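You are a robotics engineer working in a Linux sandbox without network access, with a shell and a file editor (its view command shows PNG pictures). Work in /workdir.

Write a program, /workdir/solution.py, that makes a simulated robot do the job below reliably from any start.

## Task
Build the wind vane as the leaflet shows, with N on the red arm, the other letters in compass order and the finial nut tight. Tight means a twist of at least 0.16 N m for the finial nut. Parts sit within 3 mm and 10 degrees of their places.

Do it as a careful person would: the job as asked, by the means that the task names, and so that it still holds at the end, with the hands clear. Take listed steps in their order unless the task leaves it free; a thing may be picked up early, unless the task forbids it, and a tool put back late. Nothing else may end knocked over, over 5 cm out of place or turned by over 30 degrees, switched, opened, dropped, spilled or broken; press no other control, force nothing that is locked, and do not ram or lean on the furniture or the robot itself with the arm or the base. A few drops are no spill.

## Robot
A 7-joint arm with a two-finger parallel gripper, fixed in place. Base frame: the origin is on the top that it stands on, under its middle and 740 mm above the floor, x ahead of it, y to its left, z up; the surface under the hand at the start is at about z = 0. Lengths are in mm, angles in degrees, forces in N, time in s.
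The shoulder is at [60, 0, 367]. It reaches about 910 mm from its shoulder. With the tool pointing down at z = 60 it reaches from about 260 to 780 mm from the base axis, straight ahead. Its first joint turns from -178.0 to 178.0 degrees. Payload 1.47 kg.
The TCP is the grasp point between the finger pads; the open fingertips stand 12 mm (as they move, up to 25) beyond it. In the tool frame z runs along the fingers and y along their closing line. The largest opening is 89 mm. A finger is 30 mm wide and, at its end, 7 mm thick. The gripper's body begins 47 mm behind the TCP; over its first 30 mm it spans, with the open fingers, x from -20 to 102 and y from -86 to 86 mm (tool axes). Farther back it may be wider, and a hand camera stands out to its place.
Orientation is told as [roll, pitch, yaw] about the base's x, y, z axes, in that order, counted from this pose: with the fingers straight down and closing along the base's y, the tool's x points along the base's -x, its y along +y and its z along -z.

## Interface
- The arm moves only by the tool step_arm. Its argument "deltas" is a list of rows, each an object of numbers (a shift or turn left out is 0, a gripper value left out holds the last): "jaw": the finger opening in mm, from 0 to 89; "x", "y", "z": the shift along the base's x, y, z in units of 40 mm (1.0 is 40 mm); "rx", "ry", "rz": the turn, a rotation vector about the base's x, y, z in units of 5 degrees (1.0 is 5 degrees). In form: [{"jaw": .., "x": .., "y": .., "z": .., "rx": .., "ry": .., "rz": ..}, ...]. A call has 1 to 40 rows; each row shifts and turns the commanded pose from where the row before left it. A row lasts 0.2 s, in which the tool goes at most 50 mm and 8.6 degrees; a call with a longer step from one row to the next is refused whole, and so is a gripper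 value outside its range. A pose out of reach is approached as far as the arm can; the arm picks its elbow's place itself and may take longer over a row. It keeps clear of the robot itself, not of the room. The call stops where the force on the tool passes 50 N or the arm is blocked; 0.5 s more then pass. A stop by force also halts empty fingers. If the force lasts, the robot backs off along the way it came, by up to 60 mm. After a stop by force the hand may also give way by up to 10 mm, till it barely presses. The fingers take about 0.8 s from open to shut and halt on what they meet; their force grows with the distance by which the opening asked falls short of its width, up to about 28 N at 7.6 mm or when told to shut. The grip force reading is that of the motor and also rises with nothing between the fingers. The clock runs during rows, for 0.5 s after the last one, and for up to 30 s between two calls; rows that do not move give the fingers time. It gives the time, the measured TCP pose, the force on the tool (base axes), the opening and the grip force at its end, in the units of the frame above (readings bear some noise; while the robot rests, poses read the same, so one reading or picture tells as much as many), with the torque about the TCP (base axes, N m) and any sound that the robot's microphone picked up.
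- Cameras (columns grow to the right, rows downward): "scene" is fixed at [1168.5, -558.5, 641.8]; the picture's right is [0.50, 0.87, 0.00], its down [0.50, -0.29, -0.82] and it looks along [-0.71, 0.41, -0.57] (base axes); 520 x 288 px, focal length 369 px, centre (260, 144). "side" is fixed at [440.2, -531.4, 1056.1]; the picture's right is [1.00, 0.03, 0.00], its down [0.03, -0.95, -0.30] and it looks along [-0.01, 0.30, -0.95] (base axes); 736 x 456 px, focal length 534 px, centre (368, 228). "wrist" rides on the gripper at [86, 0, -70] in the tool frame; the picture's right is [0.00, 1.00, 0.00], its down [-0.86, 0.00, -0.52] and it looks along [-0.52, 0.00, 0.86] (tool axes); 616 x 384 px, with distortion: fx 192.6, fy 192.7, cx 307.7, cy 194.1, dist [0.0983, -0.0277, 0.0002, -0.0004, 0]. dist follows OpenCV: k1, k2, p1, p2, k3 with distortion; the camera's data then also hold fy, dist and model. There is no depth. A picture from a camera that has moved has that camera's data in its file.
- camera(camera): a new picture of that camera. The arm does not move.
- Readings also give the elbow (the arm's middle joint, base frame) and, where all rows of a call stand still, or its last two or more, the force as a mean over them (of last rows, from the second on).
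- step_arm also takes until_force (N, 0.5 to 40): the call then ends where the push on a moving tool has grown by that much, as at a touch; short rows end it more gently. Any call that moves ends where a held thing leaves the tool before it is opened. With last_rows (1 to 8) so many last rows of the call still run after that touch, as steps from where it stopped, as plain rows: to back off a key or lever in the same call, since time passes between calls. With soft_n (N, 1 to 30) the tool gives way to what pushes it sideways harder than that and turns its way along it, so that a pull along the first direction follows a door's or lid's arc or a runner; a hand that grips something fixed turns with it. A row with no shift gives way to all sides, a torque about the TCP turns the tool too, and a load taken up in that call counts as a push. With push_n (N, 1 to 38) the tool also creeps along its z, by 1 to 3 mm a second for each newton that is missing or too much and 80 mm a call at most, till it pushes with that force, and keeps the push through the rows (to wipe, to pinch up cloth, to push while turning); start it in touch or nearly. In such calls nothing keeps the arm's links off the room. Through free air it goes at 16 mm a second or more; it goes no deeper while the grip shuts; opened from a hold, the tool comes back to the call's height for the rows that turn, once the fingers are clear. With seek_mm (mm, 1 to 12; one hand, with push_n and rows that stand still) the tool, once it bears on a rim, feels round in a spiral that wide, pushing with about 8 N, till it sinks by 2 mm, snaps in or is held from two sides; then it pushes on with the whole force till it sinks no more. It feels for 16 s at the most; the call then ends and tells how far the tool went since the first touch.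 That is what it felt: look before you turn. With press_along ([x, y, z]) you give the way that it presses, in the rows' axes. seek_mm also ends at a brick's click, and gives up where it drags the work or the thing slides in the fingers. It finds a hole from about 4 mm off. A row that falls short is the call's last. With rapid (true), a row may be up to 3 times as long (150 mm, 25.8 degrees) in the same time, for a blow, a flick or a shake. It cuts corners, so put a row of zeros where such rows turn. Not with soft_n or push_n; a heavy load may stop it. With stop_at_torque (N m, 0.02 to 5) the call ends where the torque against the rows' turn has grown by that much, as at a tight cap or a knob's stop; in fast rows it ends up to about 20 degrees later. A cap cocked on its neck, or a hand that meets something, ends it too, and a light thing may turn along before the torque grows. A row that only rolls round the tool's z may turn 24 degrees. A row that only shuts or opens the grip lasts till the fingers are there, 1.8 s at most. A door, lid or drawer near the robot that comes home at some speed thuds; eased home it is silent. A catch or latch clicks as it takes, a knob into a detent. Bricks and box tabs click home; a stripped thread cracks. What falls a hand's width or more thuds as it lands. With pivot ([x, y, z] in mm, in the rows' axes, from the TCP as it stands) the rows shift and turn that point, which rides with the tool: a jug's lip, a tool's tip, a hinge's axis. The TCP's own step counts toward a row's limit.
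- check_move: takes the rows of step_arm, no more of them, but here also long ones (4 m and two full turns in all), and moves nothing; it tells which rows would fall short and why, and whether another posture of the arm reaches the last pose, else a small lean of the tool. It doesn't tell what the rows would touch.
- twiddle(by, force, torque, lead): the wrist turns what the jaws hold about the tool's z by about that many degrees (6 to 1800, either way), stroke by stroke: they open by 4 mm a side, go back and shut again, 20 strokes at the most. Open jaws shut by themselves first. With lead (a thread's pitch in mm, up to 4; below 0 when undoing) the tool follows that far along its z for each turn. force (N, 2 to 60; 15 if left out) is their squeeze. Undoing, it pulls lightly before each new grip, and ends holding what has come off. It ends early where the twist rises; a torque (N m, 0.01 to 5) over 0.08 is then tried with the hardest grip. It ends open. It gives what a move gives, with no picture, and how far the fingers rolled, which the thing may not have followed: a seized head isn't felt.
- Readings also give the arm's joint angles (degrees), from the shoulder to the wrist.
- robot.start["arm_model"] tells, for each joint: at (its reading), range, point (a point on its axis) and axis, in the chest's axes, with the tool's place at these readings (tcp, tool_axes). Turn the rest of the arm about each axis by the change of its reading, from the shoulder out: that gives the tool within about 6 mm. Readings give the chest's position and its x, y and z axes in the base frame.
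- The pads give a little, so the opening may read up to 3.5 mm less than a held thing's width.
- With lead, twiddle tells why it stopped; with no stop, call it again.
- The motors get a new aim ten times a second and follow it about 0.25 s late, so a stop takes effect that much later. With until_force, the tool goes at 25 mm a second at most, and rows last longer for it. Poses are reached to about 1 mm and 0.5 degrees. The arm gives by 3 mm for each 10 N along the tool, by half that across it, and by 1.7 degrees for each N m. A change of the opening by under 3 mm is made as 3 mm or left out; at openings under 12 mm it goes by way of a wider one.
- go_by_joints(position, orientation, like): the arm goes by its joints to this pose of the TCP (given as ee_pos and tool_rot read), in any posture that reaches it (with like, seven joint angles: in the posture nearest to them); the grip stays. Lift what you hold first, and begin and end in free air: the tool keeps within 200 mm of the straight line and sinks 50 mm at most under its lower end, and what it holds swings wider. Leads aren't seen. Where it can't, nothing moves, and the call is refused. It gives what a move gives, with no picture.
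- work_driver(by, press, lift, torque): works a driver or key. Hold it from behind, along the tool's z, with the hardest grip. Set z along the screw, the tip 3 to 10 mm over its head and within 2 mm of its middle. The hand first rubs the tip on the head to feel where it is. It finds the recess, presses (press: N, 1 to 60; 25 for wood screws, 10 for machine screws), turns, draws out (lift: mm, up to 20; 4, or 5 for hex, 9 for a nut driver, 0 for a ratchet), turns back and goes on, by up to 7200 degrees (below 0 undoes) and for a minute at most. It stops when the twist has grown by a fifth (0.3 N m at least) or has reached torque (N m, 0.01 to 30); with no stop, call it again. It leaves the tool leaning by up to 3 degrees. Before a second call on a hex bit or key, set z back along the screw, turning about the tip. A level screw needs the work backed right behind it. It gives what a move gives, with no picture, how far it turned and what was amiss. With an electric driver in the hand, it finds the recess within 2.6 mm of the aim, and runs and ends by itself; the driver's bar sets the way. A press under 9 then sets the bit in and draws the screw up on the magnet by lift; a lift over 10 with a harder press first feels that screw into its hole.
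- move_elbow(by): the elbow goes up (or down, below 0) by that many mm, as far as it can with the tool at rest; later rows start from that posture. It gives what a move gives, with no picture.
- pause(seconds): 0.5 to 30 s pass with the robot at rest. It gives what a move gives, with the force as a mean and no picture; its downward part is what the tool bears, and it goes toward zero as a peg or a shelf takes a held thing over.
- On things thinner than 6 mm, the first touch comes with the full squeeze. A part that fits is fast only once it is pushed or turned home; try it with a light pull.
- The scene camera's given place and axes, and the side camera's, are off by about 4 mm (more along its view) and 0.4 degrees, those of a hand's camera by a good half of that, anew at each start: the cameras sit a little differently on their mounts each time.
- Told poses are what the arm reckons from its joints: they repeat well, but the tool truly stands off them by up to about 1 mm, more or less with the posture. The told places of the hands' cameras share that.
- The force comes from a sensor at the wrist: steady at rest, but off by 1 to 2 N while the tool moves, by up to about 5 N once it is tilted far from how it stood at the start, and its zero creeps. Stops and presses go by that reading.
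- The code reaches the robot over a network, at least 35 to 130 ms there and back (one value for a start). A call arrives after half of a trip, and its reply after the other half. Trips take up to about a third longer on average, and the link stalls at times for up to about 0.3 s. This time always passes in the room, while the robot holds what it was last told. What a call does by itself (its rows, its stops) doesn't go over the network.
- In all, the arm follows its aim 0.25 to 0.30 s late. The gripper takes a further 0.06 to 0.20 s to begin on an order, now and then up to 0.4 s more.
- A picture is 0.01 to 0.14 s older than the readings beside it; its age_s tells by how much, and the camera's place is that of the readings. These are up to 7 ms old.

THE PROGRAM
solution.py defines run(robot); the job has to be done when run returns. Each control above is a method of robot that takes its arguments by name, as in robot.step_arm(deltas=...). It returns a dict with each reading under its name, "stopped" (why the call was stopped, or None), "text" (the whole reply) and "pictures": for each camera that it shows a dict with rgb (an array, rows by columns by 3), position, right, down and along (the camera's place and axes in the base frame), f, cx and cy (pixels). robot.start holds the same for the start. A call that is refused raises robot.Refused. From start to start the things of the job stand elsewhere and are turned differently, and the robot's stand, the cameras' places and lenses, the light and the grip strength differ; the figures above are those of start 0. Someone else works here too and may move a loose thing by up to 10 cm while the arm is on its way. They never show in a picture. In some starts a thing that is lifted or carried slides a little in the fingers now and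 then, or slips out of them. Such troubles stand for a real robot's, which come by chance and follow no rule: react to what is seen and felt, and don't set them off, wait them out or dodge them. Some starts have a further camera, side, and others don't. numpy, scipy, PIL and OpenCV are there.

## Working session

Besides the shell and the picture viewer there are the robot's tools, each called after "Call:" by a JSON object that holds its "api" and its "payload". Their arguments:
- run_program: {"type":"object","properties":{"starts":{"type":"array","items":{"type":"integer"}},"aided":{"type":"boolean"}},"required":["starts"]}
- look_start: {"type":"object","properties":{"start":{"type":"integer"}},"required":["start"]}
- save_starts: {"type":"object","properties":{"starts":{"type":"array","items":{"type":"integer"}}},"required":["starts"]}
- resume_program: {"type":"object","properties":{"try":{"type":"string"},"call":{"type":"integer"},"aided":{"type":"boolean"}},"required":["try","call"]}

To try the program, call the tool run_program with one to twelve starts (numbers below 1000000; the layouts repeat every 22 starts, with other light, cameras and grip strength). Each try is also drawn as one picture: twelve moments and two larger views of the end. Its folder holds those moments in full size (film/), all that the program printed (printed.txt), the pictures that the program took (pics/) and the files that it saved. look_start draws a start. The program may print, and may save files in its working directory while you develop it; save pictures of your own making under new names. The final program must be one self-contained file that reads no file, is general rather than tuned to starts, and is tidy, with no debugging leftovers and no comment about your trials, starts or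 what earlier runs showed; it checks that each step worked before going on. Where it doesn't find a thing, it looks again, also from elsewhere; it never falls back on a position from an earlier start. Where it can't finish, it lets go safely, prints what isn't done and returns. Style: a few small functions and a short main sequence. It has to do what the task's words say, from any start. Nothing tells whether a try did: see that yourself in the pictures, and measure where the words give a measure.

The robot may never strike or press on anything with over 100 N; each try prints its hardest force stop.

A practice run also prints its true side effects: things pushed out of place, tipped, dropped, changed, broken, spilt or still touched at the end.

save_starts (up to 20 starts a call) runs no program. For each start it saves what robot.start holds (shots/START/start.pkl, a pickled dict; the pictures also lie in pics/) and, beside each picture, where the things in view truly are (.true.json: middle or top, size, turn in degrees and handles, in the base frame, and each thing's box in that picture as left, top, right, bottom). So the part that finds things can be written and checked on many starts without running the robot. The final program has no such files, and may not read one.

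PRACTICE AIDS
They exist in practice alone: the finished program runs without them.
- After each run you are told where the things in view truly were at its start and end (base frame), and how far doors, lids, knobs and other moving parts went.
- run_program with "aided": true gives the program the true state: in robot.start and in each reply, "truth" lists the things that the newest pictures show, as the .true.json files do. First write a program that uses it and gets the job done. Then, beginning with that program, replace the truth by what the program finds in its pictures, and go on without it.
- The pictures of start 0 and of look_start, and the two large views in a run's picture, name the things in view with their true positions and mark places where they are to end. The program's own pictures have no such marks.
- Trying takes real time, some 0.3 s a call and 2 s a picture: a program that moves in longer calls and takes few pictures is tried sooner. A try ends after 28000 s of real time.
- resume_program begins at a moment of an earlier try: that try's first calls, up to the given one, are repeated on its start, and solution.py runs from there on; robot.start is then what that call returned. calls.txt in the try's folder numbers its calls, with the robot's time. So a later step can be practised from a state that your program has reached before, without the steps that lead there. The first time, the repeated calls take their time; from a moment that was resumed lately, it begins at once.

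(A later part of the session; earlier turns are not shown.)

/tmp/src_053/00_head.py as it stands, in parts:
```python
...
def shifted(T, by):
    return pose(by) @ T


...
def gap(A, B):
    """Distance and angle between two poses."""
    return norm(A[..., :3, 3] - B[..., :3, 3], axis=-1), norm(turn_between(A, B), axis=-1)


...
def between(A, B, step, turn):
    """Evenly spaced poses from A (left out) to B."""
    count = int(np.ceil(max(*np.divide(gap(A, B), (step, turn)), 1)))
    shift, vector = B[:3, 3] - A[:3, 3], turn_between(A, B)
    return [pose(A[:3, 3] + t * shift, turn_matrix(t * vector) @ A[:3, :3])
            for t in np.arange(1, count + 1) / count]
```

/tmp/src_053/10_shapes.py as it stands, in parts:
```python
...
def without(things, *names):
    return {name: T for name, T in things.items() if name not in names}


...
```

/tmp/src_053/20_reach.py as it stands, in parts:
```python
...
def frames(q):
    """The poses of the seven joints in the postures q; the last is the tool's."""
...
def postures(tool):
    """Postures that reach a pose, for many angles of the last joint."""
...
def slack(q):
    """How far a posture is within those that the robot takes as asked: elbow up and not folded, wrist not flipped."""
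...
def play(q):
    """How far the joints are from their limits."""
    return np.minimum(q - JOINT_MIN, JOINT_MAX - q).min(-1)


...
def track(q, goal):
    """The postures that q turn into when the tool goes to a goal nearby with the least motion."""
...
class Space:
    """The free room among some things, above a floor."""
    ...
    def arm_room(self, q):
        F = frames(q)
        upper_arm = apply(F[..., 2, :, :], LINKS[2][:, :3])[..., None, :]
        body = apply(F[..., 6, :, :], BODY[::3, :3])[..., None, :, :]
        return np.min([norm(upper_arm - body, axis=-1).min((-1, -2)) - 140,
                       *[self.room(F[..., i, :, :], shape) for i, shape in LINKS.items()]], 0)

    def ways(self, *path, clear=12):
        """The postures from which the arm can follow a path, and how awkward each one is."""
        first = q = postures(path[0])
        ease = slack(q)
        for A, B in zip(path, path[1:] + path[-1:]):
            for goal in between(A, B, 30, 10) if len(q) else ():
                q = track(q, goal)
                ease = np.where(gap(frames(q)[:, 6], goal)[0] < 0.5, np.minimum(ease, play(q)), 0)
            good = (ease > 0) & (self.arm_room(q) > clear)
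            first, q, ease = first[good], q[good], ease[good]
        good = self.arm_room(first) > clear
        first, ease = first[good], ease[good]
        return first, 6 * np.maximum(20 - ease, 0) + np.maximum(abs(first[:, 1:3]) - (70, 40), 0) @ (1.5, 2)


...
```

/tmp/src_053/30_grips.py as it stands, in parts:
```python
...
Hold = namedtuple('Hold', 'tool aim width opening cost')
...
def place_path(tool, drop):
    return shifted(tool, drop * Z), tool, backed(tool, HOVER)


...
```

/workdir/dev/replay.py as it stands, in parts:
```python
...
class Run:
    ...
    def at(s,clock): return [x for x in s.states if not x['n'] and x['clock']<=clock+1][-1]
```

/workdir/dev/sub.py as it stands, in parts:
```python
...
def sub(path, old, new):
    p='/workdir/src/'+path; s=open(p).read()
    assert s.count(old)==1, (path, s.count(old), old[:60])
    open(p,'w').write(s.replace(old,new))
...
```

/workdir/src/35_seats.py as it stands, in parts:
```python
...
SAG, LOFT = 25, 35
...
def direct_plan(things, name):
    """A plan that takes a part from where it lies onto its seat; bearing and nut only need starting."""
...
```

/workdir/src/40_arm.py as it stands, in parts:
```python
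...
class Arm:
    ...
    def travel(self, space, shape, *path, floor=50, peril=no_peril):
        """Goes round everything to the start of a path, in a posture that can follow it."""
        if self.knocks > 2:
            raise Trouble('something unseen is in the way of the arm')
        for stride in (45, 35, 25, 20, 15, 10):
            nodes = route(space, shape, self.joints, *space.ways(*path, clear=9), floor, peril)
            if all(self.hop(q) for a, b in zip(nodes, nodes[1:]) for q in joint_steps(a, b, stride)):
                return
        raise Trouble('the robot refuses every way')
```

Call:
{"api": "run_program", "payload": {"starts": [191,192,193,194,195,196], "aided": true}}

```text
start 191: the program ran to its end; ended at 1748 s after 983 calls; force stops 0; side effects: none; picture: runs/055_start191/film.png
truly, at the start (base frame, mm): north letter middle [722.0, 157.0, 27.0], turned 32.0 degrees; east letter middle [810.0, 28.0, 27.0], turned 148.0 degrees; south letter middle [890.0, 109.0, 27.0], turned 169.0 degrees; west letter middle [753.0, -2.0, 27.0], turned 87.0 degrees; ball bearing middle [673.0, -214.0, 5.0], turned -153.0 degrees; cup hub middle [850.0, -115.0, 11.0], turned -158.0 degrees; wind scoop middle [291.0, 122.0, 9.0], turned -139.0 degrees; wind scoop middle [371.0, 152.0, 9.0], turned 76.0 degrees; wind scoop middle [293.0, -28.0, 21.0], turned 81.0 degrees; hub cover middle [238.0, -277.0, 15.0], turned -27.0 degrees; fish vane middle [543.0, 133.0, 32.0], turned 176.0 degrees; finial nut middle [431.0, -218.0, 14.0], turned -52.0 degrees; vane rest middle [544.0, 133.0, 12.0], turned 176.0 degrees; cup board middle [333.0, -68.0, 10.0], turned -175.0 degrees; compass cross middle [550.0, -35.0, 73.0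], turned -180.0 degrees
truly, at the end (base frame, mm): north letter middle [550.0, -140.0, 41.0], turned -180.0 degrees; east letter middle [444.0, -36.0, 41.0], turned -179.0 degrees; south letter middle [550.0, 69.0, 41.0], turned 180.0 degrees; west letter middle [654.0, -35.0, 41.0], turned -1.0 degrees; ball bearing middle [550.0, -35.0, 55.0], turned -124.0 degrees; cup hub middle [550.0, -35.0, 71.0], turned -60.0 degrees; wind scoop middle [593.0, -57.0, 85.0], turned -30.0 degrees; wind scoop middle [509.0, -61.0, 85.0], turned -150.0 degrees; wind scoop middle [548.0, 13.0, 85.0], turned 90.0 degrees; hub cover middle [550.0, -35.0, 97.0], turned -131.0 degrees; fish vane middle [561.0, -35.0, 132.0], turned 179.0 degrees; finial nut middle [550.0, -35.0, 148.0], turned -178.0 degrees; compass cross middle [550.0, -35.0, 73.0], turned -180.0 degrees; leaflet middle [643.0, -372.0, 133.0], turned -178.0 degrees; vane rest middle [544.0, 133.0, 12.0], turned 176.0 degrees; cup board middle [333.0, -68.0, 10.0], turned -175.0 degrees
cover: the held thing left the tool; the commanded pose is now the measured one
The wind vane is built.

start 192: the program ran to its end; ended at 2128 s after 1155 calls; force stops 0; side effects: none; picture: runs/055_start192/film.png
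truly, at the start (base frame, mm): north letter middle [349.0, 48.0, 27.0], turned 52.0 degrees; east letter middle [203.0, -34.0, 27.0], turned -136.0 degrees; south letter middle [283.0, 91.0, 27.0], turned -3.0 degrees; west letter middle [348.0, -34.0, 27.0], turned 127.0 degrees; ball bearing middle [394.0, 341.0, 5.0], turned -82.0 degrees; cup hub middle [177.0, 108.0, 11.0], turned 36.0 degrees; wind scoop middle [732.0, 240.0, 21.0], turned -142.0 degrees; wind scoop middle [741.0, 396.0, 10.0], turned 135.0 degrees; wind scoop middle [568.0, 562.0, 9.0], turned 76.0 degrees; hub cover middle [463.0, 507.0, 15.0], turned -127.0 degrees; fish vane middle [585.0, 37.0, 32.0], turned 50.0 degrees; finial nut middle [469.0, 417.0, 14.0], turned 161.0 degrees; vane rest middle [585.0, 37.0, 12.0], turned 50.0 degrees; compass cross middle [470.0, 166.0, 73.0], turned 45.0 degrees
truly, at the end (base frame, mm): north letter middle [394.0, 240.0, 41.0], turned 45.0 degrees; east letter middle [543.0, 239.0, 41.0], turned 45.0 degrees; south letter middle [542.0, 91.0, 41.0], turned 45.0 degrees; west letter middle [394.0, 91.0, 41.0], turned 45.0 degrees; ball bearing middle [468.0, 165.0, 55.0], turned -158.0 degrees; cup hub middle [468.0, 165.0, 71.0], turned 44.0 degrees; wind scoop middle [421.0, 152.0, 85.0], turned -166.0 degrees; wind scoop middle [480.0, 212.0, 85.0], turned 74.0 degrees; wind scoop middle [503.0, 132.0, 85.0], turned -46.0 degrees; hub cover middle [468.0, 166.0, 97.0], turned 135.0 degrees; fish vane middle [460.0, 158.0, 132.0], turned 45.0 degrees; finial nut middle [468.0, 165.0, 148.0], turned 73.0 degrees; compass cross middle [468.0, 165.0, 73.0], turned 45.0 degrees; vane rest middle [585.0, 36.0, 12.0], turned 50.0 degrees; cup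 board middle [716.0, 280.0, 10.0], turned 36.0 degrees; leaflet middle [240.0, 368.0, 133.0], turned 52.0 degrees
N: the held thing left the tool; the commanded pose is now the measured one
The wind vane is built.

start 193: the program ran to its end; ended at 2088 s after 1094 calls; force stops 0; side effects: none; picture: runs/055_start193/film.png
truly, at the start (base frame, mm): north letter middle [293.0, 37.0, 27.0], turned -72.0 degrees; east letter middle [368.0, -33.0, 27.0], turned -103.0 degrees; south letter middle [203.0, -69.0, 27.0], turned 19.0 degrees; west letter middle [269.0, 258.0, 27.0], turned 16.0 degrees; ball bearing middle [248.0, -39.0, 5.0], turned -16.0 degrees; cup hub middle [220.0, 79.0, 11.0], turned 170.0 degrees; wind scoop middle [574.0, 280.0, 29.0], turned 71.0 degrees; wind scoop middle [645.0, 132.0, 9.0], turned -179.0 degrees; wind scoop middle [601.0, 486.0, 9.0], turned -5.0 degrees; hub cover middle [356.0, 556.0, 15.0], turned 117.0 degrees; fish vane middle [514.0, 36.0, 32.0], turned 48.0 degrees; finial nut middle [514.0, 455.0, 14.0], turned 85.0 degrees; compass cross middle [399.0, 166.0, 73.0], turned 45.0 degrees; vane rest middle [513.0, 36.0, 12.0], turned 48.0 degrees; cup board middle [569.0, 300.0, 10.0], turned 58.0 degrees
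truly, at the end (base frame, mm): north letter middle [323.0, 240.0, 41.0], turned 46.0 degrees; east letter middle [472.0, 240.0, 41.0], turned 46.0 degrees; south letter middle [472.0, 92.0, 41.0], turned 45.0 degrees; west letter middle [324.0, 92.0, 41.0], turned 44.0 degrees; ball bearing middle [398.0, 166.0, 55.0], turned 61.0 degrees; cup hub middle [398.0, 166.0, 71.0], turned 167.0 degrees; wind scoop middle [352.0, 150.0, 85.0], turned -163.0 degrees; wind scoop middle [434.0, 134.0, 85.0], turned -43.0 degrees; wind scoop middle [407.0, 213.0, 85.0], turned 77.0 degrees; hub cover middle [398.0, 166.0, 97.0], turned -146.0 degrees; fish vane middle [390.0, 158.0, 132.0], turned 45.0 degrees; finial nut middle [398.0, 166.0, 148.0], turned 157.0 degrees; compass cross middle [398.0, 166.0, 73.0], turned 45.0 degrees; vane rest middle [512.0, 36.0, 12.0], turned 48.0 degrees; cup board middle [569.0, 300.0, 10.0], turned 58.0 degrees; leaflet middle [151.0, 415.0, 133.0], turned 46.0 degrees
scoop 2: it does not go on
The wind vane is built.

start 194: the program ran to its end; ended at 2214 s after 1225 calls; force stops 0; side effects: none; picture: runs/055_start194/film.png
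truly, at the start (base frame, mm): north letter middle [362.0, 22.0, 27.0], turned 89.0 degrees; east letter middle [207.0, 128.0, 27.0], turned 124.0 degrees; south letter middle [440.0, -70.0, 27.0], turned -104.0 degrees; west letter middle [564.0, 18.0, 27.0], turned -120.0 degrees; ball bearing middle [267.0, -152.0, 5.0], turned 5.0 degrees; cup hub middle [241.0, 63.0, 11.0], turned 21.0 degrees; wind scoop middle [684.0, 211.0, 9.0], turned -44.0 degrees; wind scoop middle [745.0, 296.0, 9.0], turned 27.0 degrees; wind scoop middle [570.0, 280.0, 9.0], turned 141.0 degrees; hub cover middle [721.0, 449.0, 15.0], turned 108.0 degrees; fish vane middle [556.0, 82.0, 32.0], turned 45.0 degrees; finial nut middle [451.0, 533.0, 14.0], turned -152.0 degrees; vane rest middle [555.0, 81.0, 12.0], turned 45.0 degrees; compass cross middle [435.0, 202.0, 73.0], turned 45.0 degrees
truly, at the end (base frame, mm): north letter middle [360.0, 275.0, 41.0], turned 45.0 degrees; east letter middle [508.0, 275.0, 41.0], turned 44.0 degrees; south letter middle [508.0, 127.0, 41.0], turned 45.0 degrees; west letter middle [359.0, 127.0, 41.0], turned -135.0 degrees; cup hub middle [434.0, 201.0, 71.0], turned 164.0 degrees; wind scoop middle [445.0, 248.0, 85.0], turned 74.0 degrees; wind scoop middle [387.0, 188.0, 85.0], turned -166.0 degrees; wind scoop middle [468.0, 168.0, 85.0], turned -46.0 degrees; hub cover middle [434.0, 201.0, 97.0], turned 5.0 degrees; fish vane middle [426.0, 193.0, 132.0], turned 45.0 degrees; finial nut middle [433.0, 201.0, 148.0], turned -73.0 degrees; compass cross middle [433.0, 201.0, 73.0], turned 45.0 degrees; vane rest middle [555.0, 82.0, 12.0], turned 45.0 degrees; cup board middle [573.0, 373.0, 10.0], turned 55.0 degrees
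scoop 2: it does not go on
scoop 3: the held thing left the tool; the commanded pose is now the measured one
The wind vane is built.

start 195: the program ran to its end; ended at 1891 s after 1079 calls; force stops 0; side effects: none; picture: runs/055_start195/film.png
truly, at the start (base frame, mm): north letter middle [731.0, -85.0, 27.0], turned -154.0 degrees; east letter middle [688.0, -298.0, 27.0], turned 122.0 degrees; south letter middle [807.0, 59.0, 27.0], turned 60.0 degrees; west letter middle [735.0, -203.0, 27.0], turned -71.0 degrees; ball bearing middle [730.0, 58.0, 5.0], turned -43.0 degrees; cup hub middle [759.0, -12.0, 11.0], turned 16.0 degrees; wind scoop middle [483.0, -302.0, 9.0], turned -169.0 degrees; wind scoop middle [189.0, -178.0, 9.0], turned 104.0 degrees; wind scoop middle [343.0, -124.0, 21.0], turned 22.0 degrees; hub cover middle [377.0, -312.0, 15.0], turned -101.0 degrees; fish vane middle [456.0, 56.0, 32.0], turned 170.0 degrees; finial nut middle [211.0, -304.0, 14.0], turned 162.0 degrees; vane rest middle [516.0, 51.0, 12.0], turned 174.0 degrees; compass cross middle [550.0, -135.0, 73.0], turned -180.0 degrees; cup board middle [277.0, -115.0, 10.0], turned -174.0 degrees
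truly, at the end (base frame, mm): north letter middle [549.0, -239.0, 41.0], turned 180.0 degrees; east letter middle [444.0, -134.0, 41.0], turned 180.0 degrees; south letter middle [549.0, -29.0, 41.0], turned 180.0 degrees; west letter middle [654.0, -134.0, 41.0], turned 0.0 degrees; ball bearing middle [549.0, -134.0, 55.0], turned -150.0 degrees; cup hub middle [549.0, -134.0, 71.0], turned 60.0 degrees; wind scoop middle [547.0, -86.0, 85.0], turned 90.0 degrees; wind scoop middle [508.0, -160.0, 86.0], turned -150.0 degrees; wind scoop middle [592.0, -157.0, 85.0], turned -30.0 degrees; hub cover middle [549.0, -134.0, 97.0], turned -1.0 degrees; fish vane middle [560.0, -134.0, 132.0], turned -180.0 degrees; finial nut middle [549.0, -134.0, 148.0], turned -172.0 degrees; compass cross middle [549.0, -134.0, 73.0], turned 180.0 degrees; leaflet middle [667.0, -455.0, 133.0], turned -180.0 degrees; vane rest middle [516.0, 51.0, 12.0], turned 174.0 degrees; cup board middle [277.0, -115.0, 10.0], turned -174.0 degrees
scoop 3: out of reach
scoop 3: it is not where it was
The wind vane is built.

start 196: the program ran to its end; ended at 2038 s after 1242 calls; force stops 0; side effects: wv cup1 on the floor; picture: runs/055_start196/film.png
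truly, at the start (base frame, mm): north letter middle [634.0, -97.0, 27.0], turned -166.0 degrees; east letter middle [624.0, 44.0, 27.0], turned -6.0 degrees; south letter middle [774.0, -52.0, 27.0], turned -157.0 degrees; west letter middle [863.0, -119.0, 27.0], turned -25.0 degrees; ball bearing middle [652.0, 2.0, 5.0], turned 167.0 degrees; cup hub middle [673.0, -189.0, 11.0], turned 6.0 degrees; wind scoop middle [261.0, 41.0, 9.0], turned -173.0 degrees; wind scoop middle [278.0, -284.0, 9.0], turned -3.0 degrees; wind scoop middle [253.0, 16.0, 9.0], turned -2.0 degrees; hub cover middle [37.0, -313.0, 15.0], turned 74.0 degrees; fish vane middle [472.0, 35.0, 32.0], turned 179.0 degrees; finial nut middle [174.0, -235.0, 14.0], turned 74.0 degrees; cup board middle [227.0, -102.0, 10.0], turned -178.0 degrees; compass cross middle [450.0, -135.0, 73.0], turned -180.0 degrees; leaflet middle [531.0, -456.0, 133.0], turned 177.0 degrees; vane rest middle [425.0, 42.0, 12.0], turned 174.0 degrees
truly, at the end (base frame, mm): north letter middle [449.0, -239.0, 41.0], turned -180.0 degrees; east letter middle [344.0, -134.0, 41.0], turned -180.0 degrees; south letter middle [448.0, -29.0, 41.0], turned 180.0 degrees; west letter middle [554.0, -134.0, 41.0], turned 178.0 degrees; ball bearing middle [449.0, -134.0, 55.0], turned -106.0 degrees; cup hub middle [449.0, -135.0, 71.0], turned -165.0 degrees; wind scoop middle [497.0, -145.0, 84.0], turned -15.0 degrees; wind scoop middle [1053.0, 157.0, -731.0], turned 1.0 degrees; wind scoop middle [434.0, -88.0, 84.0], turned 105.0 degrees; hub cover middle [37.0, -313.0, 15.0], turned 74.0 degrees; fish vane middle [472.0, 35.0, 32.0], turned 179.0 degrees; finial nut middle [174.0, -235.0, 14.0], turned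 74.0 degrees; vane rest middle [425.0, 42.0, 12.0], turned 174.0 degrees; compass cross middle [449.0, -134.0, 73.0], turned -180.0 degrees; cup board middle [227.0, -102.0, 10.0], turned -178.0 degrees
hub: the held thing left the tool; the commanded pose is now the measured one
scoop 1: out of reach
scoop 3: it is not to be seen
scoop 3: it is not to be seen
scoop 3: it is not to be seen
scoop 3: it is not to be seen
scoop 3: it is not to be seen
scoop 3: it is not to be seen
scoop 3: it is not to be seen
scoop 3: it is not to be seen
scoop 3: it is not to be seen
scoop 3: it is not to be seen
scoop 3: it is not to be seen
scoop 3: it is not to be seen
scoop 3: it is not to be seen
scoop 3: it is not to be seen
scoop 3: it is not to be seen
Not done: scoop 3, cover, vane, nut
```

```bash
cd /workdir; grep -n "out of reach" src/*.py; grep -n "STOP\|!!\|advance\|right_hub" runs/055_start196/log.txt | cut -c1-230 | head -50
```

```text
src/20_reach.py:236:        raise Trouble('out of reach')
src/30_grips.py:75:    """Low for a steep tool with level pads and its camera above; endless out of reach or in the bench."""
23:   62  advance N
62:  170  advance E
104:  257  advance W
142:  340  advance S
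179:  415  advance bearing
296:  622  advance hub
307:  656      STOP the held thing left the tool; the commanded pose is now the measured one [ 508.6 -155.5  223.8] [-0.1  0.   0.9] 19.2
308:  656     !! travel the held thing left the tool; the commanded pose is now the measured one
309:  656    !! carry the held thing left the tool; the commanded pose is now the measured one
310:  656   !! slide_on the held thing left the tool; the commanded pose is now the measured one
317:  676  !! advance the held thing left the tool; the commanded pose is now the measured one
318:  676  advance hub
388:  840  advance scoop 1
450:  957      !! route out of reach
451:  957     !! travel out of reach
452:  957    !! carry out of reach
453:  957   !! slide_on out of reach
460:  967       STOP the held thing left the tool; the commanded pose is now the measured one [680.8 -46.3 117.2] [-0.3 -0.1 -0.4] 0.0
461:  967      !! travel the held thing left the tool; the commanded pose is now the measured one
462:  967     !! carry the held thing left the tool; the commanded pose is now the measured one
463:  967    !! set_down the held thing left the tool; the commanded pose is now the measured one
469:  980  !! advance out of reach
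470:  980  advance scoop 1
527: 1188  advance scoop 1
569: 1276  advance scoop 2
611: 1363  advance scoop 3
621: 1410  !! advance it is not to be seen
622: 1410  advance scoop 3
632: 1454  !! advance it is not to be seen
633: 1454  advance scoop 3
644: 1497  !! advance it is not to be seen
645: 1497  advance scoop 3
655: 1542  !! advance it is not to be seen
656: 1542  advance scoop 3
666: 1590  !! advance it is not to be seen
667: 1590  advance scoop 3
678: 1633  !! advance it is not to be seen
679: 1633  advance scoop 3
690: 1677  !! advance it is not to be seen
691: 1677  advance scoop 3
702: 1720  !! advance it is not to be seen
703: 1720  advance scoop 3
713: 1769  !! advance it is not to be seen
714: 1769  advance scoop 3
725: 1812  !! advance it is not to be seen
726: 1812  advance scoop 3
736: 1855  !! advance it is not to be seen
737: 1855  advance scoop 3
747: 1902  !! advance it is not to be seen
748: 1902  advance scoop 3
```

View /workdir/runs/055_start196/film.png

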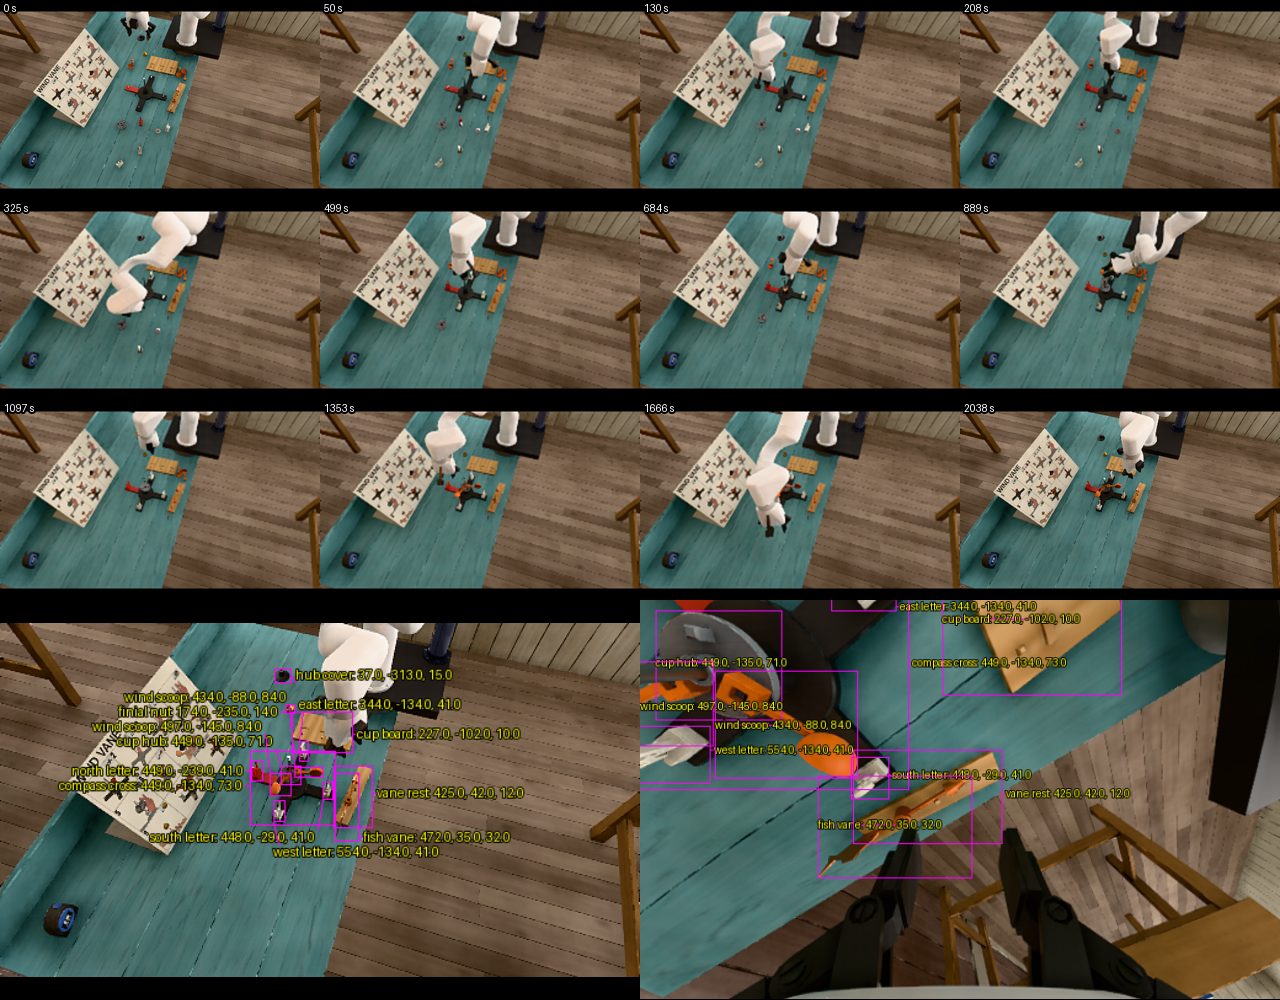

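```bash
cd /workdir; sed -n 388,470p runs/055_start196/log.txt | cut -c1-230; sed -n 185,275p src/20_reach.py; grep -n -B12 "route out of reach" runs/055_start195/log.txt | cut -c1-200
```

```text
  840  advance scoop 1
  840   inspect scoop 1
  853    -> look views[70, 71, 72] 1s
  853    -> search scoop 0.91 err[ 1.1  0.  -0.4][-1.  2.  1.] scoop 0.55 err[ 1.1 -3.1 -2.4][-35.  -0.   0.] scoop 0.54 err[-0.1  1.8  4. ][38.  7.  7.] 1s
  853    fit nut [70, 71, 72] share 0.67 moved [-0.4  0.8 -0. ] [ 0.1 -0.2 -0.5] err[0.7 0.5 0.5]0.0
  853   direct_plan scoop 1
  853   -> direct_plan Plan(Hold(w36 c29 skew0) lean 69 at [ 434.1 -143.    68.4] up [-0. -0.  1.]) 2s
  853   grip scoop 1 Hold(w36 c29 skew0)
  865    fit scoop 1 [73] share 0.62 moved [-0.3 -1.6 -0.9] [ 0.4  0.3 -0.2] err[ 0.7 -1.9 -1.6][-3.  2.  0.]
  870    shut 35.6 F [-0.2 -0.3  0. ] lean 23
  873   slide_on scoop 1 Plan(Hold(w36 c29 skew0) lean 69 at [ 434.1 -143.    68.4] up [-0. -0.  1.])
  873    carry scoop 1 Plan(Hold(w36 c29 skew0) lean 69 at [ 434.1 -143.    68.4] up [-0. -0.  1.]) 11.5
  881    INHAND scoop 1 74 lean 70 camup 0.9 nominal err[ 1.2 -0.5 -2.2][ 1. -0.  1.] used err[ 1.4 -0.7 -2.1][-2. -3.  1.] w 35.6
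  881    fit cross [74] share 0.56 moved [-2.6  0.7  0.4] [-0.   0.   0.1] err[-2.3  1.   1.4][-0. -0.  0.]
  881    fit hub [74] share 0.39 moved [0.6 0.3 0.3] [ 0.  -0.1  0.1] err[-1.7  1.3  1.7][0. 0.]
  884    . 0.0 [ 374.2 -147.5  113.4] F [ 0.  -1.  -0.1] 35.6
  884    lower 3.3
  886     . [-0.1  0.2 -2.5] [ 374.3 -147.4  110.5] F [ 0.2 -0.8 -0.3] 35.6
  887     . [-0.2  0.1 -0.9] [ 374.3 -147.5  109.3] F [ 0.2 -0.7 -0.3] 35.6
  889     . [-0.2  0.2 -0.9] [ 374.2 -147.5  109.4] F [-0.1 -0.8 -0.4] 35.6
  890     . [-0.1  0.2 -0.9] [ 373.8 -146.5  108.1] F [ 0.  -1.  -0.2] 35.6
  892     . [ 0.   0.  -0.9] [ 373.7 -146.7  107.1] F [ 0.  -0.9 -0.3] 35.6
  893     . [ 0.   0.  -0.9] [ 373.6 -146.7  107.1] F [ 0.1 -0.9 -0.3] 35.6
  894     . [ 0.   0.  -0.9] [ 373.6 -146.6  105.8] F [ 0.1 -0.8 -0.4] 35.6
  896     . [ 0.   0.  -0.9] [ 373.5 -146.5  105.1] F [-0.2 -0.9  0.3] 35.6
  897     . [-0.   0.  -0.9] [ 373.5 -146.6  104.8] F [-0.5 -0.9  2.5] 35.6
  901     . circle 1.1 [ 373.7 -146.6  104.9] F [ 0.  -1.3  1.2] 35.6
  902     . [ 0.  -0.  -0.9] [ 373.6 -146.7  104.6] F [-0.3 -1.1  3.3] 35.6
  906     . circle 1.7 [ 374.1 -147.5  104.5] F [-0.2 -1.7  3.1] 35.6
  906    -> lower False 0s
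  907    . [0. 0. 4.] [ 374.  -146.8  107.3] F [ 0.1 -0.7 -0.2] 35.6
  908    lower 3.3
  910     . [ 0.7  0.1 -1.9] [ 373.6 -146.8  110.3] F [ 0.2 -0.9 -0.3] 35.6
  911     . [-0.3  0.3 -0.9] [ 373.3 -146.1  109.3] F [ 0.  -0.9 -0.3] 35.6
  912     . [-0.1 -0.2 -0.9] [ 373.2 -146.1  109.3] F [ 0.1 -0.9 -0.3] 35.6
  914     . [-0.  -0.2 -0.9] [ 372.8 -147.1  108.3] F [ 0.4 -1.  -0.4] 35.6
  915     . [ 0.1  0.  -0.9] [ 372.8 -147.1  107.3] F [ 0.1 -0.7 -0.4] 35.6
  917     . [ 0.   0.  -0.9] [ 372.8 -147.   106.1] F [ 0.1 -0.9 -0.4] 35.6
  918     . [ 0.   0.  -0.9] [ 372.8 -147.   106.1] F [ 0.  -1.  -0.5] 35.6
  920     . [ 0.   0.  -0.9] [ 372.6 -147.1  105.1] F [ 0.2 -0.9 -0.4] 35.6
  921     . [ 0.   0.  -0.9] [ 372.5 -147.2  104.6] F [-0.2 -1.1  2.3] 35.6
  925     . circle 1.1 [ 373.4 -146.5  104.5] F [ 0.  -1.   0.6] 35.6
  926     . [ 0.   0.  -0.9] [ 373.3 -146.6  104.2] F [-0.2 -1.1  2.4] 35.6
  930     . circle 1.7 [ 373.5 -147.8  103.9] F [ 0.  -1.5  2.8] 35.6
  930    -> lower False 0s
  931    . [0. 0. 4.] [ 373.  -146.5  107.3] F [ 0.1 -0.8 -0.6] 35.6
  932    lower 3.3
  934     . [ 0.1  0.6 -1.6] [ 374.6 -148.6  110.2] F [ 0.1 -0.9 -0.3] 35.6
  935     . [-0.3 -0.2 -0.9] [ 374.5 -148.6  110.2] F [ 0.  -1.1 -0.4] 35.6
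  936     . [-0.2 -0.2 -0.9] [ 373.6 -148.7  109. ] F [ 0.1 -0.9 -0.5] 35.6
  938     . [ 0.4 -0.1 -0.9] [ 374.8 -149.5  108.3] F [ 0.  -0.7 -0.5] 35.6
  939     . [ 0.   0.  -0.9] [ 374.8 -149.5  108.3] F [-0.1 -0.8 -0.5] 35.6
  941     . [-0.   0.  -0.9] [ 374.9 -149.3  107. ] F [ 0.  -0.9 -0.3] 35.6
  942     . [ 0.   0.  -0.9] [ 374.8 -149.6  106. ] F [ 0.1 -0.8 -0.4] 35.6
  944     . [ 0.   0.  -0.9] [ 374.7 -149.3  105. ] F [ 0.  -1.  -0.4] 35.6
  945     . [ 0.   0.  -0.9] [ 374.6 -149.3  105. ] F [ 0.1 -0.8 -0.3] 35.6
  946     . [ 0.   0.  -0.9] [ 374.8 -149.5  104.4] F [-0.2 -1.3  2. ] 35.6
  950     . circle 1.1 [ 374.5 -149.5  104.1] F [-0.1 -1.2  3. ] 35.6
  953     . circle 1.7 [ 375.  -149.8  104.1] F [ 0.1 -1.4  2.5] 35.6
  953    -> lower False 0s
  955    . [0. 0. 4.] [ 373.9 -149.   107.3] F [ 0.1 -0.7 -0.6] 35.6
  957    carry scoop 1 Plan(Hold(w36 c29 skew0) lean 70 at [ 431.3 -142.2   69.4] up [-0.  0.  1.]) 11.5
  957      !! route out of reach
  957     !! travel out of reach
  957    !! carry out of reach
  957   !! slide_on out of reach
  957   let_go scoop 1 Hold(w36 c29 skew0)
  958    . 0.0 [ 374.5 -149.2  142.4] F [ 0.  -1.  -0.4] 35.6
  958    parking_plan scoop 1 Hold(w36 c29 skew0)
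  958    -> parking_plan Plan(Hold(w36 c29 skew0) lean 20 at [649.  -93.5  12.1] up [ 0. -1.  0.]) 0s
  958    set_down scoop 1 Plan(Hold(w36 c29 skew0) lean 20 at [649.  -93.5  12.1] up [ 0. -1.  0.])
  958     carry scoop 1 Plan(Hold(w36 c29 skew0) lean 20 at [649.  -93.5  12.1] up [ 0. -1.  0.]) 0
  967       STOP the held thing left the tool; the commanded pose is now the measured one [680.8 -46.3 117.2] [-0.3 -0.1 -0.4] 0.0
  967      !! travel the held thing left the tool; the commanded pose is now the measured one
  967     !! carry the held thing left the tool; the commanded pose is now the measured one
  967    !! set_down the held thing left the tool; the commanded pose is now the measured one
  968    . 0.0 [680.8 -46.4 117.2] F [ 0.  -0.3 -0.4] 0.0
  968    lose scoop 1
  980   -> look views[75, 76] 1s
  980   fit cross [75, 76] share 0.56 moved [ 2.5 -0.5 -0.7] [ 0.1 -0.1 -0.1] err[0.2 0.5 0.8][-0. -0.  0.]
  980   spin hub [ 0.1  0.1 -0.1] err[0.5 0.6 0.4][0. 1.] yaw on cross 1
  980  !! advance out of reach
  980  advance scoop 1
def waypoints(ends):
    """Postures that a route may lead through, from the first end to any other: above them, behind them, at random."""
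    layers = [ends]
    for _ in range(5):
        layers.append(track(layers[-1], shifted(frames(layers[-1])[:, 6], 45 * Z)))
    mixed = layers[3][0] + RANDOM.random((200, 1)) * (RANDOM.choice(layers[3][1:], 200) - layers[3][0])
    return np.vstack([*layers[1:], track(ends, backed(frames(ends)[:, 6], 45)), RANDOM.normal(mixed, 20),
                      RANDOM.normal(ends[0], 10, (60, 7)), RANDOM.normal(RANDOM.choice(ends[1:], 60), 10)])


def shortest_way(nodes, awkward, free, peril):
    """The best way from the first node to one of the goals that follow it; its moves are checked as they come up."""
    risk, checked = 1 + (peril(nodes)[:, None] + peril(nodes)) / 2, set()
    lengths = risk * (effort(nodes[:, None], nodes) + 20 + 15 * np.maximum(-slack(nodes), 0))
    for _ in range(300):
        far, before = dijkstra(lengths, indices=0, return_predecessors=True)
        path = [1 + np.argmin(far[1:1 + len(awkward)] + awkward)]
        if np.isinf(far[path[0]]):
            break
        while path[0]:
            path.insert(0, before[path[0]])
        moves = set(zip(path, path[1:])) - checked
        if not moves:
            return path
        checked |= moves
        for a, b in moves:
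            steps = joint_steps(nodes[a], nodes[b], 10)
            lengths[a, b] *= (1 + peril(steps).mean()) / risk[a, b] * (1 + max(-slack(steps).min(), 0) / 10)
            if not free(a, b):
                lengths[a, b] = 0
                lengths[a] *= 1.1
                lengths[:, b] *= 1.1


def route(space, shape, start, goals, awkward, floor, peril=no_peril):
    """Postures that lead from start to one of the goals by free, straight moves of the joints."""
    def room(q):
        """Away from both ends the hand also keeps above the floor, under which things may have been moved."""
        tools = frames(q)[:, 6]
        funnel = lowest(ends, shape) - 25 + 0.6 * norm(tools[:, None, :2, 3] - ends[:, :2, 3], axis=-1)
        headroom = lowest(tools, shape) - funnel.min(1).clip(max=floor)
        return np.min([space.arm_room(q), space.room(tools, shape), headroom], 0)

    def free(widening, a, b):
        """A move may begin or end in a narrow place, but has to keep clear in between."""
        steps = joint_steps(nodes[a], nodes[b], 1.2)
        gone = widening * np.arange(len(steps))
        needed = np.minimum(margin[a] + gone, margin[b] + gone[::-1]).clip(max=12)
        return all((room(steps[::stride]) > needed[::stride]).all() for stride in (-6, 1))

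    if not len(goals):
        raise Trouble('out of reach')
    ends, near = frames(np.array([start, goals[0]]))[:, 6], np.argsort(effort(goals, start) + awkward)[:36:3]
    vias = waypoints(np.vstack([start, goals[near]]))
    nodes = np.vstack([start, goals[near], vias[(play(vias) > -3) & (room(vias) > 16)]])
    margin = room(nodes) - 2
    for widening, risk in dict.fromkeys([(0.6, peril), (0.6, no_peril), (0, no_peril)]):
        if path := shortest_way(nodes, awkward[near], partial(free, widening), risk):
            return nodes[path]
    raise Trouble('no free way for the arm')
533- 1075    release scoop 3 Hold(w14 c8 skew0)
534- 1079  advance scoop 3
535- 1079   inspect scoop 3
536- 1094    -> look views[84, 85, 86] 1s
537- 1094    -> search scoop 0.83 err[ 0.  -1.2 -1.9][-3. -1. -1.] scoop 0.81 err[-0.5 -1.2 -0.9][-0.  3. -0.] scoop 0.61 err[-1.4 -0.8  2.2][ 6. 20.  0.] 1s
538- 1094   direct_plan scoop 3
539- 1094   -> direct_plan Plan(Hold(w36 c50 skew0) lean 50 at [ 542.  -118.9   68.8] up [-0. -0.  1.]) 0s
540- 1094   grip scoop 3 Hold(w36 c50 skew0)
541- 1102    fit scoop 3 [87] share 0.57 moved [ 1.6 -2.5 -1.2] [ 0.7  1.  -0.6] err[ 1.7 -3.7 -3.1][-2.  1. -2.]
542- 1108    shut 35.6 F [ 0.4 -0.1  2.8] lean 41
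543- 1111   slide_on scoop 3 Plan(Hold(w36 c50 skew0) lean 50 at [ 542.  -118.9   68.8] up [-0. -0.  1.])
544- 1111    carry scoop 3 Plan(Hold(w36 c50 skew0) lean 50 at [ 542.  -118.9   68.8] up [-0. -0.  1.]) 11.5
545: 1111      !! route out of reach
```

```bash
cd /workdir; grep -c "route out of reach" runs/04*/log.txt runs/05*/log.txt | grep -v ":0"; for s in 191 192 193 194 195; do echo == $s; grep -A9 " right_hub" runs/055_start$s/log.txt | grep "right_hub\|STOP\|spin hub\|!!" | cut -c1-150; done; sed -n 150,175p src/30_grips.py
```

```text
runs/042_start129/log.txt:1
runs/042_start132/log.txt:1
runs/042_start134/log.txt:1
runs/055_start195/log.txt:1
runs/055_start196/log.txt:1
== 191
 1058  right_hub
 1103   spin hub [ 0.2  0.2 -0.5] err[-0.2  0.2  0. ][0. 1.] yaw on cross -158
 1296  right_hub
 1333   spin hub [0.  0.1 0.9] err[-0.1  0.2  1.1][0. 1.] yaw on cross -119
== 192
 1542  right_hub
 1587   spin hub [-0.  -0.  -0.6] err[ 0.6 -1.1 -0.6][ 0. -0.] yaw on cross -159
 1707  right_hub
 1745   spin hub [-0.2  0.1 -0.5] err[ 0.7 -1.1  0.3][ 0. -0.] yaw on cross -121
== 193
 1463  right_hub
 1507   spin hub [-0.1 -0.2  0.7] err[-0.6 -0.4 -0.4][ 0. -1.] yaw on cross -157
 1640  right_hub
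 1682   spin hub [-0.1  0.  -0.5] err[-0.1  0.2  0.2][ 0. -1.] yaw on cross -120
== 194
 1617  right_hub
 1661   spin hub [-0.2 -0.2  0.9] err[ 0.1 -0.3  1.1][0. 2.] yaw on cross -157
 1787  right_hub
 1829   spin hub [-0.  -0.   0.5] err[ 0.3 -0.4  1.5][0. 1.] yaw on cross -120
== 195
 1337  right_hub
 1378   spin hub [-0.2  0.1 -0.3] err[ 0.1 -1.   0.8][0. 1.] yaw on cross -38
 1487  right_hub
 1518   spin hub [-0.1  0.1  0.3] err[-0.3 -1.3  0.9][0. 1.] yaw on cross 0
            if not pickable(rows[i]):
                kin &= (len(kin) > 200) | (np.arange(len(kin)) == rows[i])
                cost[kin] = total[kin[rows]] = np.inf
            elif not passable(space, hold, place_path(tools[i], drop)):
                cost[kin, spot] = total[kin[rows] & (spots == spot)] = np.inf
            else:
                yield Plan(hold, places[spot], ends[spot])
                same = (ends == ends[spot]).all((1, 2))
                cost[:, same] = total[same[spots]] = np.inf
```

```bash
cd /workdir; cat > /tmp/oor.py <<'E'
exec(open('/workdir/dev/replay.py').read())
def why(space,path):
    first=q=postures(path[0]); ease=slack(q); room=space.arm_room(q); print('  postures',len(q))
    if not len(q): return
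    for A,B in zip(path,path[1:]+path[-1:]):
        for goal in between(A,B,30,10):
            q=track(q,goal); ease=np.where(gap(frames(q)[:,6],goal)[0]<.5,np.minimum(ease,play(q)),0)
        room=np.minimum(room,space.arm_room(q))
        print('  ease',np.round(ease),'\n  room',np.round(room))
r=Run('055_start196'); st=r.by[74]; st2=r.by[75]
hold=Hold(*st['hold']); th={k:v for k,v in st2['things'].items() if k!='scoop 1'}
tool=shifted(st['tool'],-(11.5+LOFT)*Z)
print(st['joints'])
why(Space(st['things']),place_path(tool,11.5+LOFT))
why(Space(th),place_path(shifted(tool,(-2.8,.8,1)),11.5+LOFT))
r=Run('055_start195'); st=r.at(1080); st87=r.by[87]
th=st87['things']; p=direct_plan(th,'scoop 3'); print(p.place[:3,3],p.hold.cost)
why(Space(without(th,'scoop 3')),place_path(p.place@p.hold.tool,11.5+LOFT))
E
OMP_NUM_THREADS=1 python /tmp/oor.py; sed -n 1,98p src/20_reach.py
```

```text
[  84.1    47.27  -67.04  160.4  -106.24   28.   -165.43]
  postures 6
  ease [3. 6. 2. 3. 6. 2.] 
  room [20. 20. 20. 20. 20. 20.]
  ease [0. 0. 0. 0. 0. 0.] 
  room [20. 20. 20. 20. 20. 20.]
  ease [0. 0. 0. 0. 0. 0.] 
  room [20. 20. 20. 20. 20. 20.]
  postures 6
  ease [3. 6. 2. 3. 6. 2.] 
  room [20. 20. 20. 20. 20. 20.]
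  ease [-0. -0. -0. -0. -0. -0.] 
  room [20. 20. 20. 20. 20. 20.]
  ease [-0. -0. -0. -0. -0. -0.] 
  room [20. 20. 20. 20. 20. 20.]
[ 542.03 -118.89   68.76] 49.711677234959275
  postures 16
  ease [ 6. 13. 20. 20. 17. 14. 11.  8.  5.  2.  6. 13. 11.  8.  5.  1.] 
  room [20. 20. 20. 20. 20. 20. 20. 20. 20. 20. 20. 20. 20. 20. 20. 20.]
  ease [-1. -1. -0. -0.  0.  0.  0.  0. -0. -0. -1. -1. -0. -0. -1. -3.] 
  room [20. 20. 20. 20. 20. 20. 20. 20. 20. 20. 20. 20. 20. 20. 20. 20.]
  ease [-1. -1. -0. -0.  0.  0.  0.  0. -0. -1. -1. -1. -0. -0. -1. -3.] 
  room [20. 20. 20. 20. 20. 20. 20. 20. 20. 20. 20. 20. 20. 20. 20. 20.]


# ---------------------------------------------------------------- the robot's shape and reach

SHOULDER = np.array([60, 0, 367.])
UPPER, FORE, HAND = np.array([(52.5, 0, 293), (-77.5, 0, 342.5), (-76, 0, 246.8)])
JOINT_MIN = np.array([-168, -100, -168, 36, -168, -75, -168])
JOINT_MAX = np.array([168, 100, 168, 174, 168, 135, 168])
LEAST_WRIST, MOST_SWIVEL, FARTHEST = -5, 60, 1000
DOWN = np.diag([-1., 1, -1])
REFUSED_POSTURES = []


def frames(q):
    """The poses of the seven joints in the postures q; the last is the tool's."""
    R, at, found = np.eye(3), SHOULDER, []
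    for i, link in enumerate((0 * Z, 0 * Z, 0 * Z, UPPER, FORE, 0 * Z, HAND)):
        at = at + R @ link
        R = R @ spin(2 - i % 2, q[..., i] + 180 * (i == 6))
        found.append(pose(at, R))
    return np.stack(found, -3)


def warp(q, offsets):
    """What turns a pose that is reckoned from the joint readings q into the true one."""
    return frames(q + offsets)[6] @ inverse(frames(np.array(q))[6])


def postures(tool):
    """Postures that reach a pose, for many angles of the last joint."""
    q7 = np.arange(JOINT_MIN[6], JOINT_MAX[6], 3.)
    R6 = tool[:3, :3] @ spin(2, 180 - q7)
    span = tool[:3, 3] - R6 @ HAND - SHOULDER
    bend = ((span ** 2).sum(1) - UPPER @ UPPER - FORE @ FORE) / (2 * norm(UPPER) * norm(FORE))
    q4 = np.degrees(np.arccos(np.clip(bend, -1, 1)) + np.arccos(unit(UPPER) @ unit(FORE)))
    sin, _, cos = unit(spin(1, -q4) @ UPPER + FORE).T[..., None]
    u, y6 = unit(span), R6[:, :, 1]
    rise = (u * y6).sum(1, keepdims=True)
    across = unit(y6 - u * rise)
    share = -cos / sin * rise / np.sqrt(np.maximum(1 - rise ** 2, 1e-9))
    found = []
    for side, flip in product((1, -1), (1, -1)):
        aside = side * np.sqrt(np.clip(1 - share ** 2, 0, 1)) * np.cross(u, across)
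        z4 = cos * u + sin * (share * across + aside)
        x4 = (u - cos * z4) / sin
        R4 = np.stack([x4, np.cross(z4, x4), z4], -1)
        R3, W = R4 @ spin(1, -q4), R4.swapaxes(1, 2) @ R6
        q1, q3 = np.arctan2(flip * R3[:, 1, 2], flip * R3[:, 0, 2]), np.arctan2(flip * R3[:, 2, 1], -flip * R3[:, 2, 0])
        q5, q6 = np.arctan2(-W[:, 0, 1], W[:, 1, 1]), np.arctan2(-W[:, 2, 0], W[:, 2, 2])
        q2 = flip * np.arccos(np.clip(R3[:, 2, 2], -1, 1))
        q = np.column_stack([*np.degrees([q1, q2, q3]), q4, *np.degrees([q5, q6]), q7])
        found.append(q[(abs(bend) < 1) & (abs(share[:, 0]) < 1)])
    found = np.vstack(found)
    return found[slack(found) > 0]


def slack(q):
    """How far a posture is within those that the robot takes as asked: elbow up and not folded, wrist not flipped."""
    elbow, wrist = np.moveaxis(frames(q)[..., 3:5, :3, 3] - SHOULDER, -2, 0)
    swivel = np.degrees(np.arccos((unit(np.cross(wrist, elbow)) * unit(np.cross(wrist, Z))).sum(-1)))
    folded = np.interp(abs(q[..., 4] + 40), (65, 90), (166, 159))
    return np.min([play(q), q[..., 5] - LEAST_WRIST, MOST_SWIVEL - swivel, folded - q[..., 3],
                   *[abs(q - refused)[..., 3:6].max(-1) - 8 for refused in REFUSED_POSTURES]], 0)


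def play(q):
    """How far the joints are from their limits."""
    return np.minimum(q - JOINT_MIN, JOINT_MAX - q).min(-1)


def in_reach(tools):
    x, y, z = np.einsum('...i,...ij->j...', SHOULDER - tools[..., :3, 3], tools[..., :3, :3])
    return np.hypot(np.hypot(x, y) + HAND[0], z + HAND[2]) < 640


def track(q, goal):
    """The postures that q turn into when the tool goes to a goal nearby with the least motion."""
    for _ in range(3):
        F = frames(q)
        axes = np.stack([F[:, i, :3, 2 - i % 2] for i in range(7)], 1)
        J = np.dstack([np.cross(axes, F[:, 6:, :3, 3] - F[:, :, :3, 3]), 300 * axes])
        miss = np.hstack([goal[..., :3, 3] - F[:, 6, :3, 3], 300 * np.radians(turn_between(F[:, 6], goal))])
        q = q + np.degrees(J @ np.linalg.solve(J.swapaxes(1, 2) @ J + 25 * np.eye(6), miss[..., None]))[..., 0]
    return q


def tip(opening):
    """How far the fingertips stand beyond the TCP."""
    return np.sqrt(55 ** 2 - (opening / 2 - 9) ** 2) - 29.6


def balls(x, y, z, radius):
    return np.array([(*at, radius) for at in product(x, y, z)], float)


CAMERA = balls([90], [0], [-83], 30)
BODY = np.vstack([
    balls((-16, 16), range(-32, 33, 8), [-49], 6), balls((-4, 4), (-32, -16, 0, 16, 32), [-65], 20),
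```

```bash
cd /workdir; grep -n "clear=\|clear)" src/*.py; python - <<'E'
exec(open('/workdir/dev/sub.py').read())
sub('20_reach.py','def ways(self, *path, clear=12):','def ways(self, *path, leeway=0):')
sub('20_reach.py','''        ease = slack(q)
        for A, B''','''        ease, clear = slack(q), 12 - leeway
        for A, B''')
sub('20_reach.py','np.minimum(ease, play(q)), 0)','np.minimum(ease, play(q)), -np.inf)')
sub('20_reach.py','good = (ease > 0) &','good = (ease > -leeway) &')
sub('40_arm.py','space.ways(*path, clear=9)','space.ways(*path, leeway=3)')
E
sed -n 147,162p src/20_reach.py
cat >> /tmp/oor.py <<'E'
print('195', len(Space(without(th,'scoop 3')).ways(*place_path(shifted(p.place@p.hold.tool,(-1,0,-1)),11.5+LOFT),leeway=3)[0]))
r=Run('055_start196'); st=r.by[74]
print('196', len(Space(st['things']).ways(*place_path(shifted(tool,(-2.8,.8,1)),11.5+LOFT),leeway=3)[0]))
E
OMP_NUM_THREADS=1 python /tmp/oor.py | tail -2; dev/build.sh dev/truthpose.py dev/wrap.py; OMP_NUM_THREADS=1 timeout 500 python dev/smoke.py | tail -3
```

```text
src/20_reach.py:149:    def ways(self, *path, clear=12):
src/20_reach.py:157:            good = (ease > 0) & (self.arm_room(q) > clear)
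src/40_arm.py:92:            nodes = route(space, shape, self.joints, *space.ways(*path, clear=9), floor, peril)
                       *[self.room(F[..., i, :, :], shape) for i, shape in LINKS.items()]], 0)

    def ways(self, *path, leeway=0):
        """The postures from which the arm can follow a path, and how awkward each one is."""
        first = q = postures(path[0])
        ease, clear = slack(q), 12 - leeway
        for A, B in zip(path, path[1:] + path[-1:]):
            for goal in between(A, B, 30, 10) if len(q) else ():
                q = track(q, goal)
                ease = np.where(gap(frames(q)[:, 6], goal)[0] < 0.5, np.minimum(ease, play(q)), -np.inf)
            good = (ease > -leeway) & (self.arm_room(q) > clear)
            first, q, ease = first[good], q[good], ease[good]
        good = self.arm_room(first) > clear
        first, ease = first[good], ease[good]
        return first, 6 * np.maximum(20 - ease, 0) + np.maximum(abs(first[:, 1:3]) - (70, 40), 0) @ (1.5, 2)

195 16
196 6
2094 solution.pysmoke ok
```

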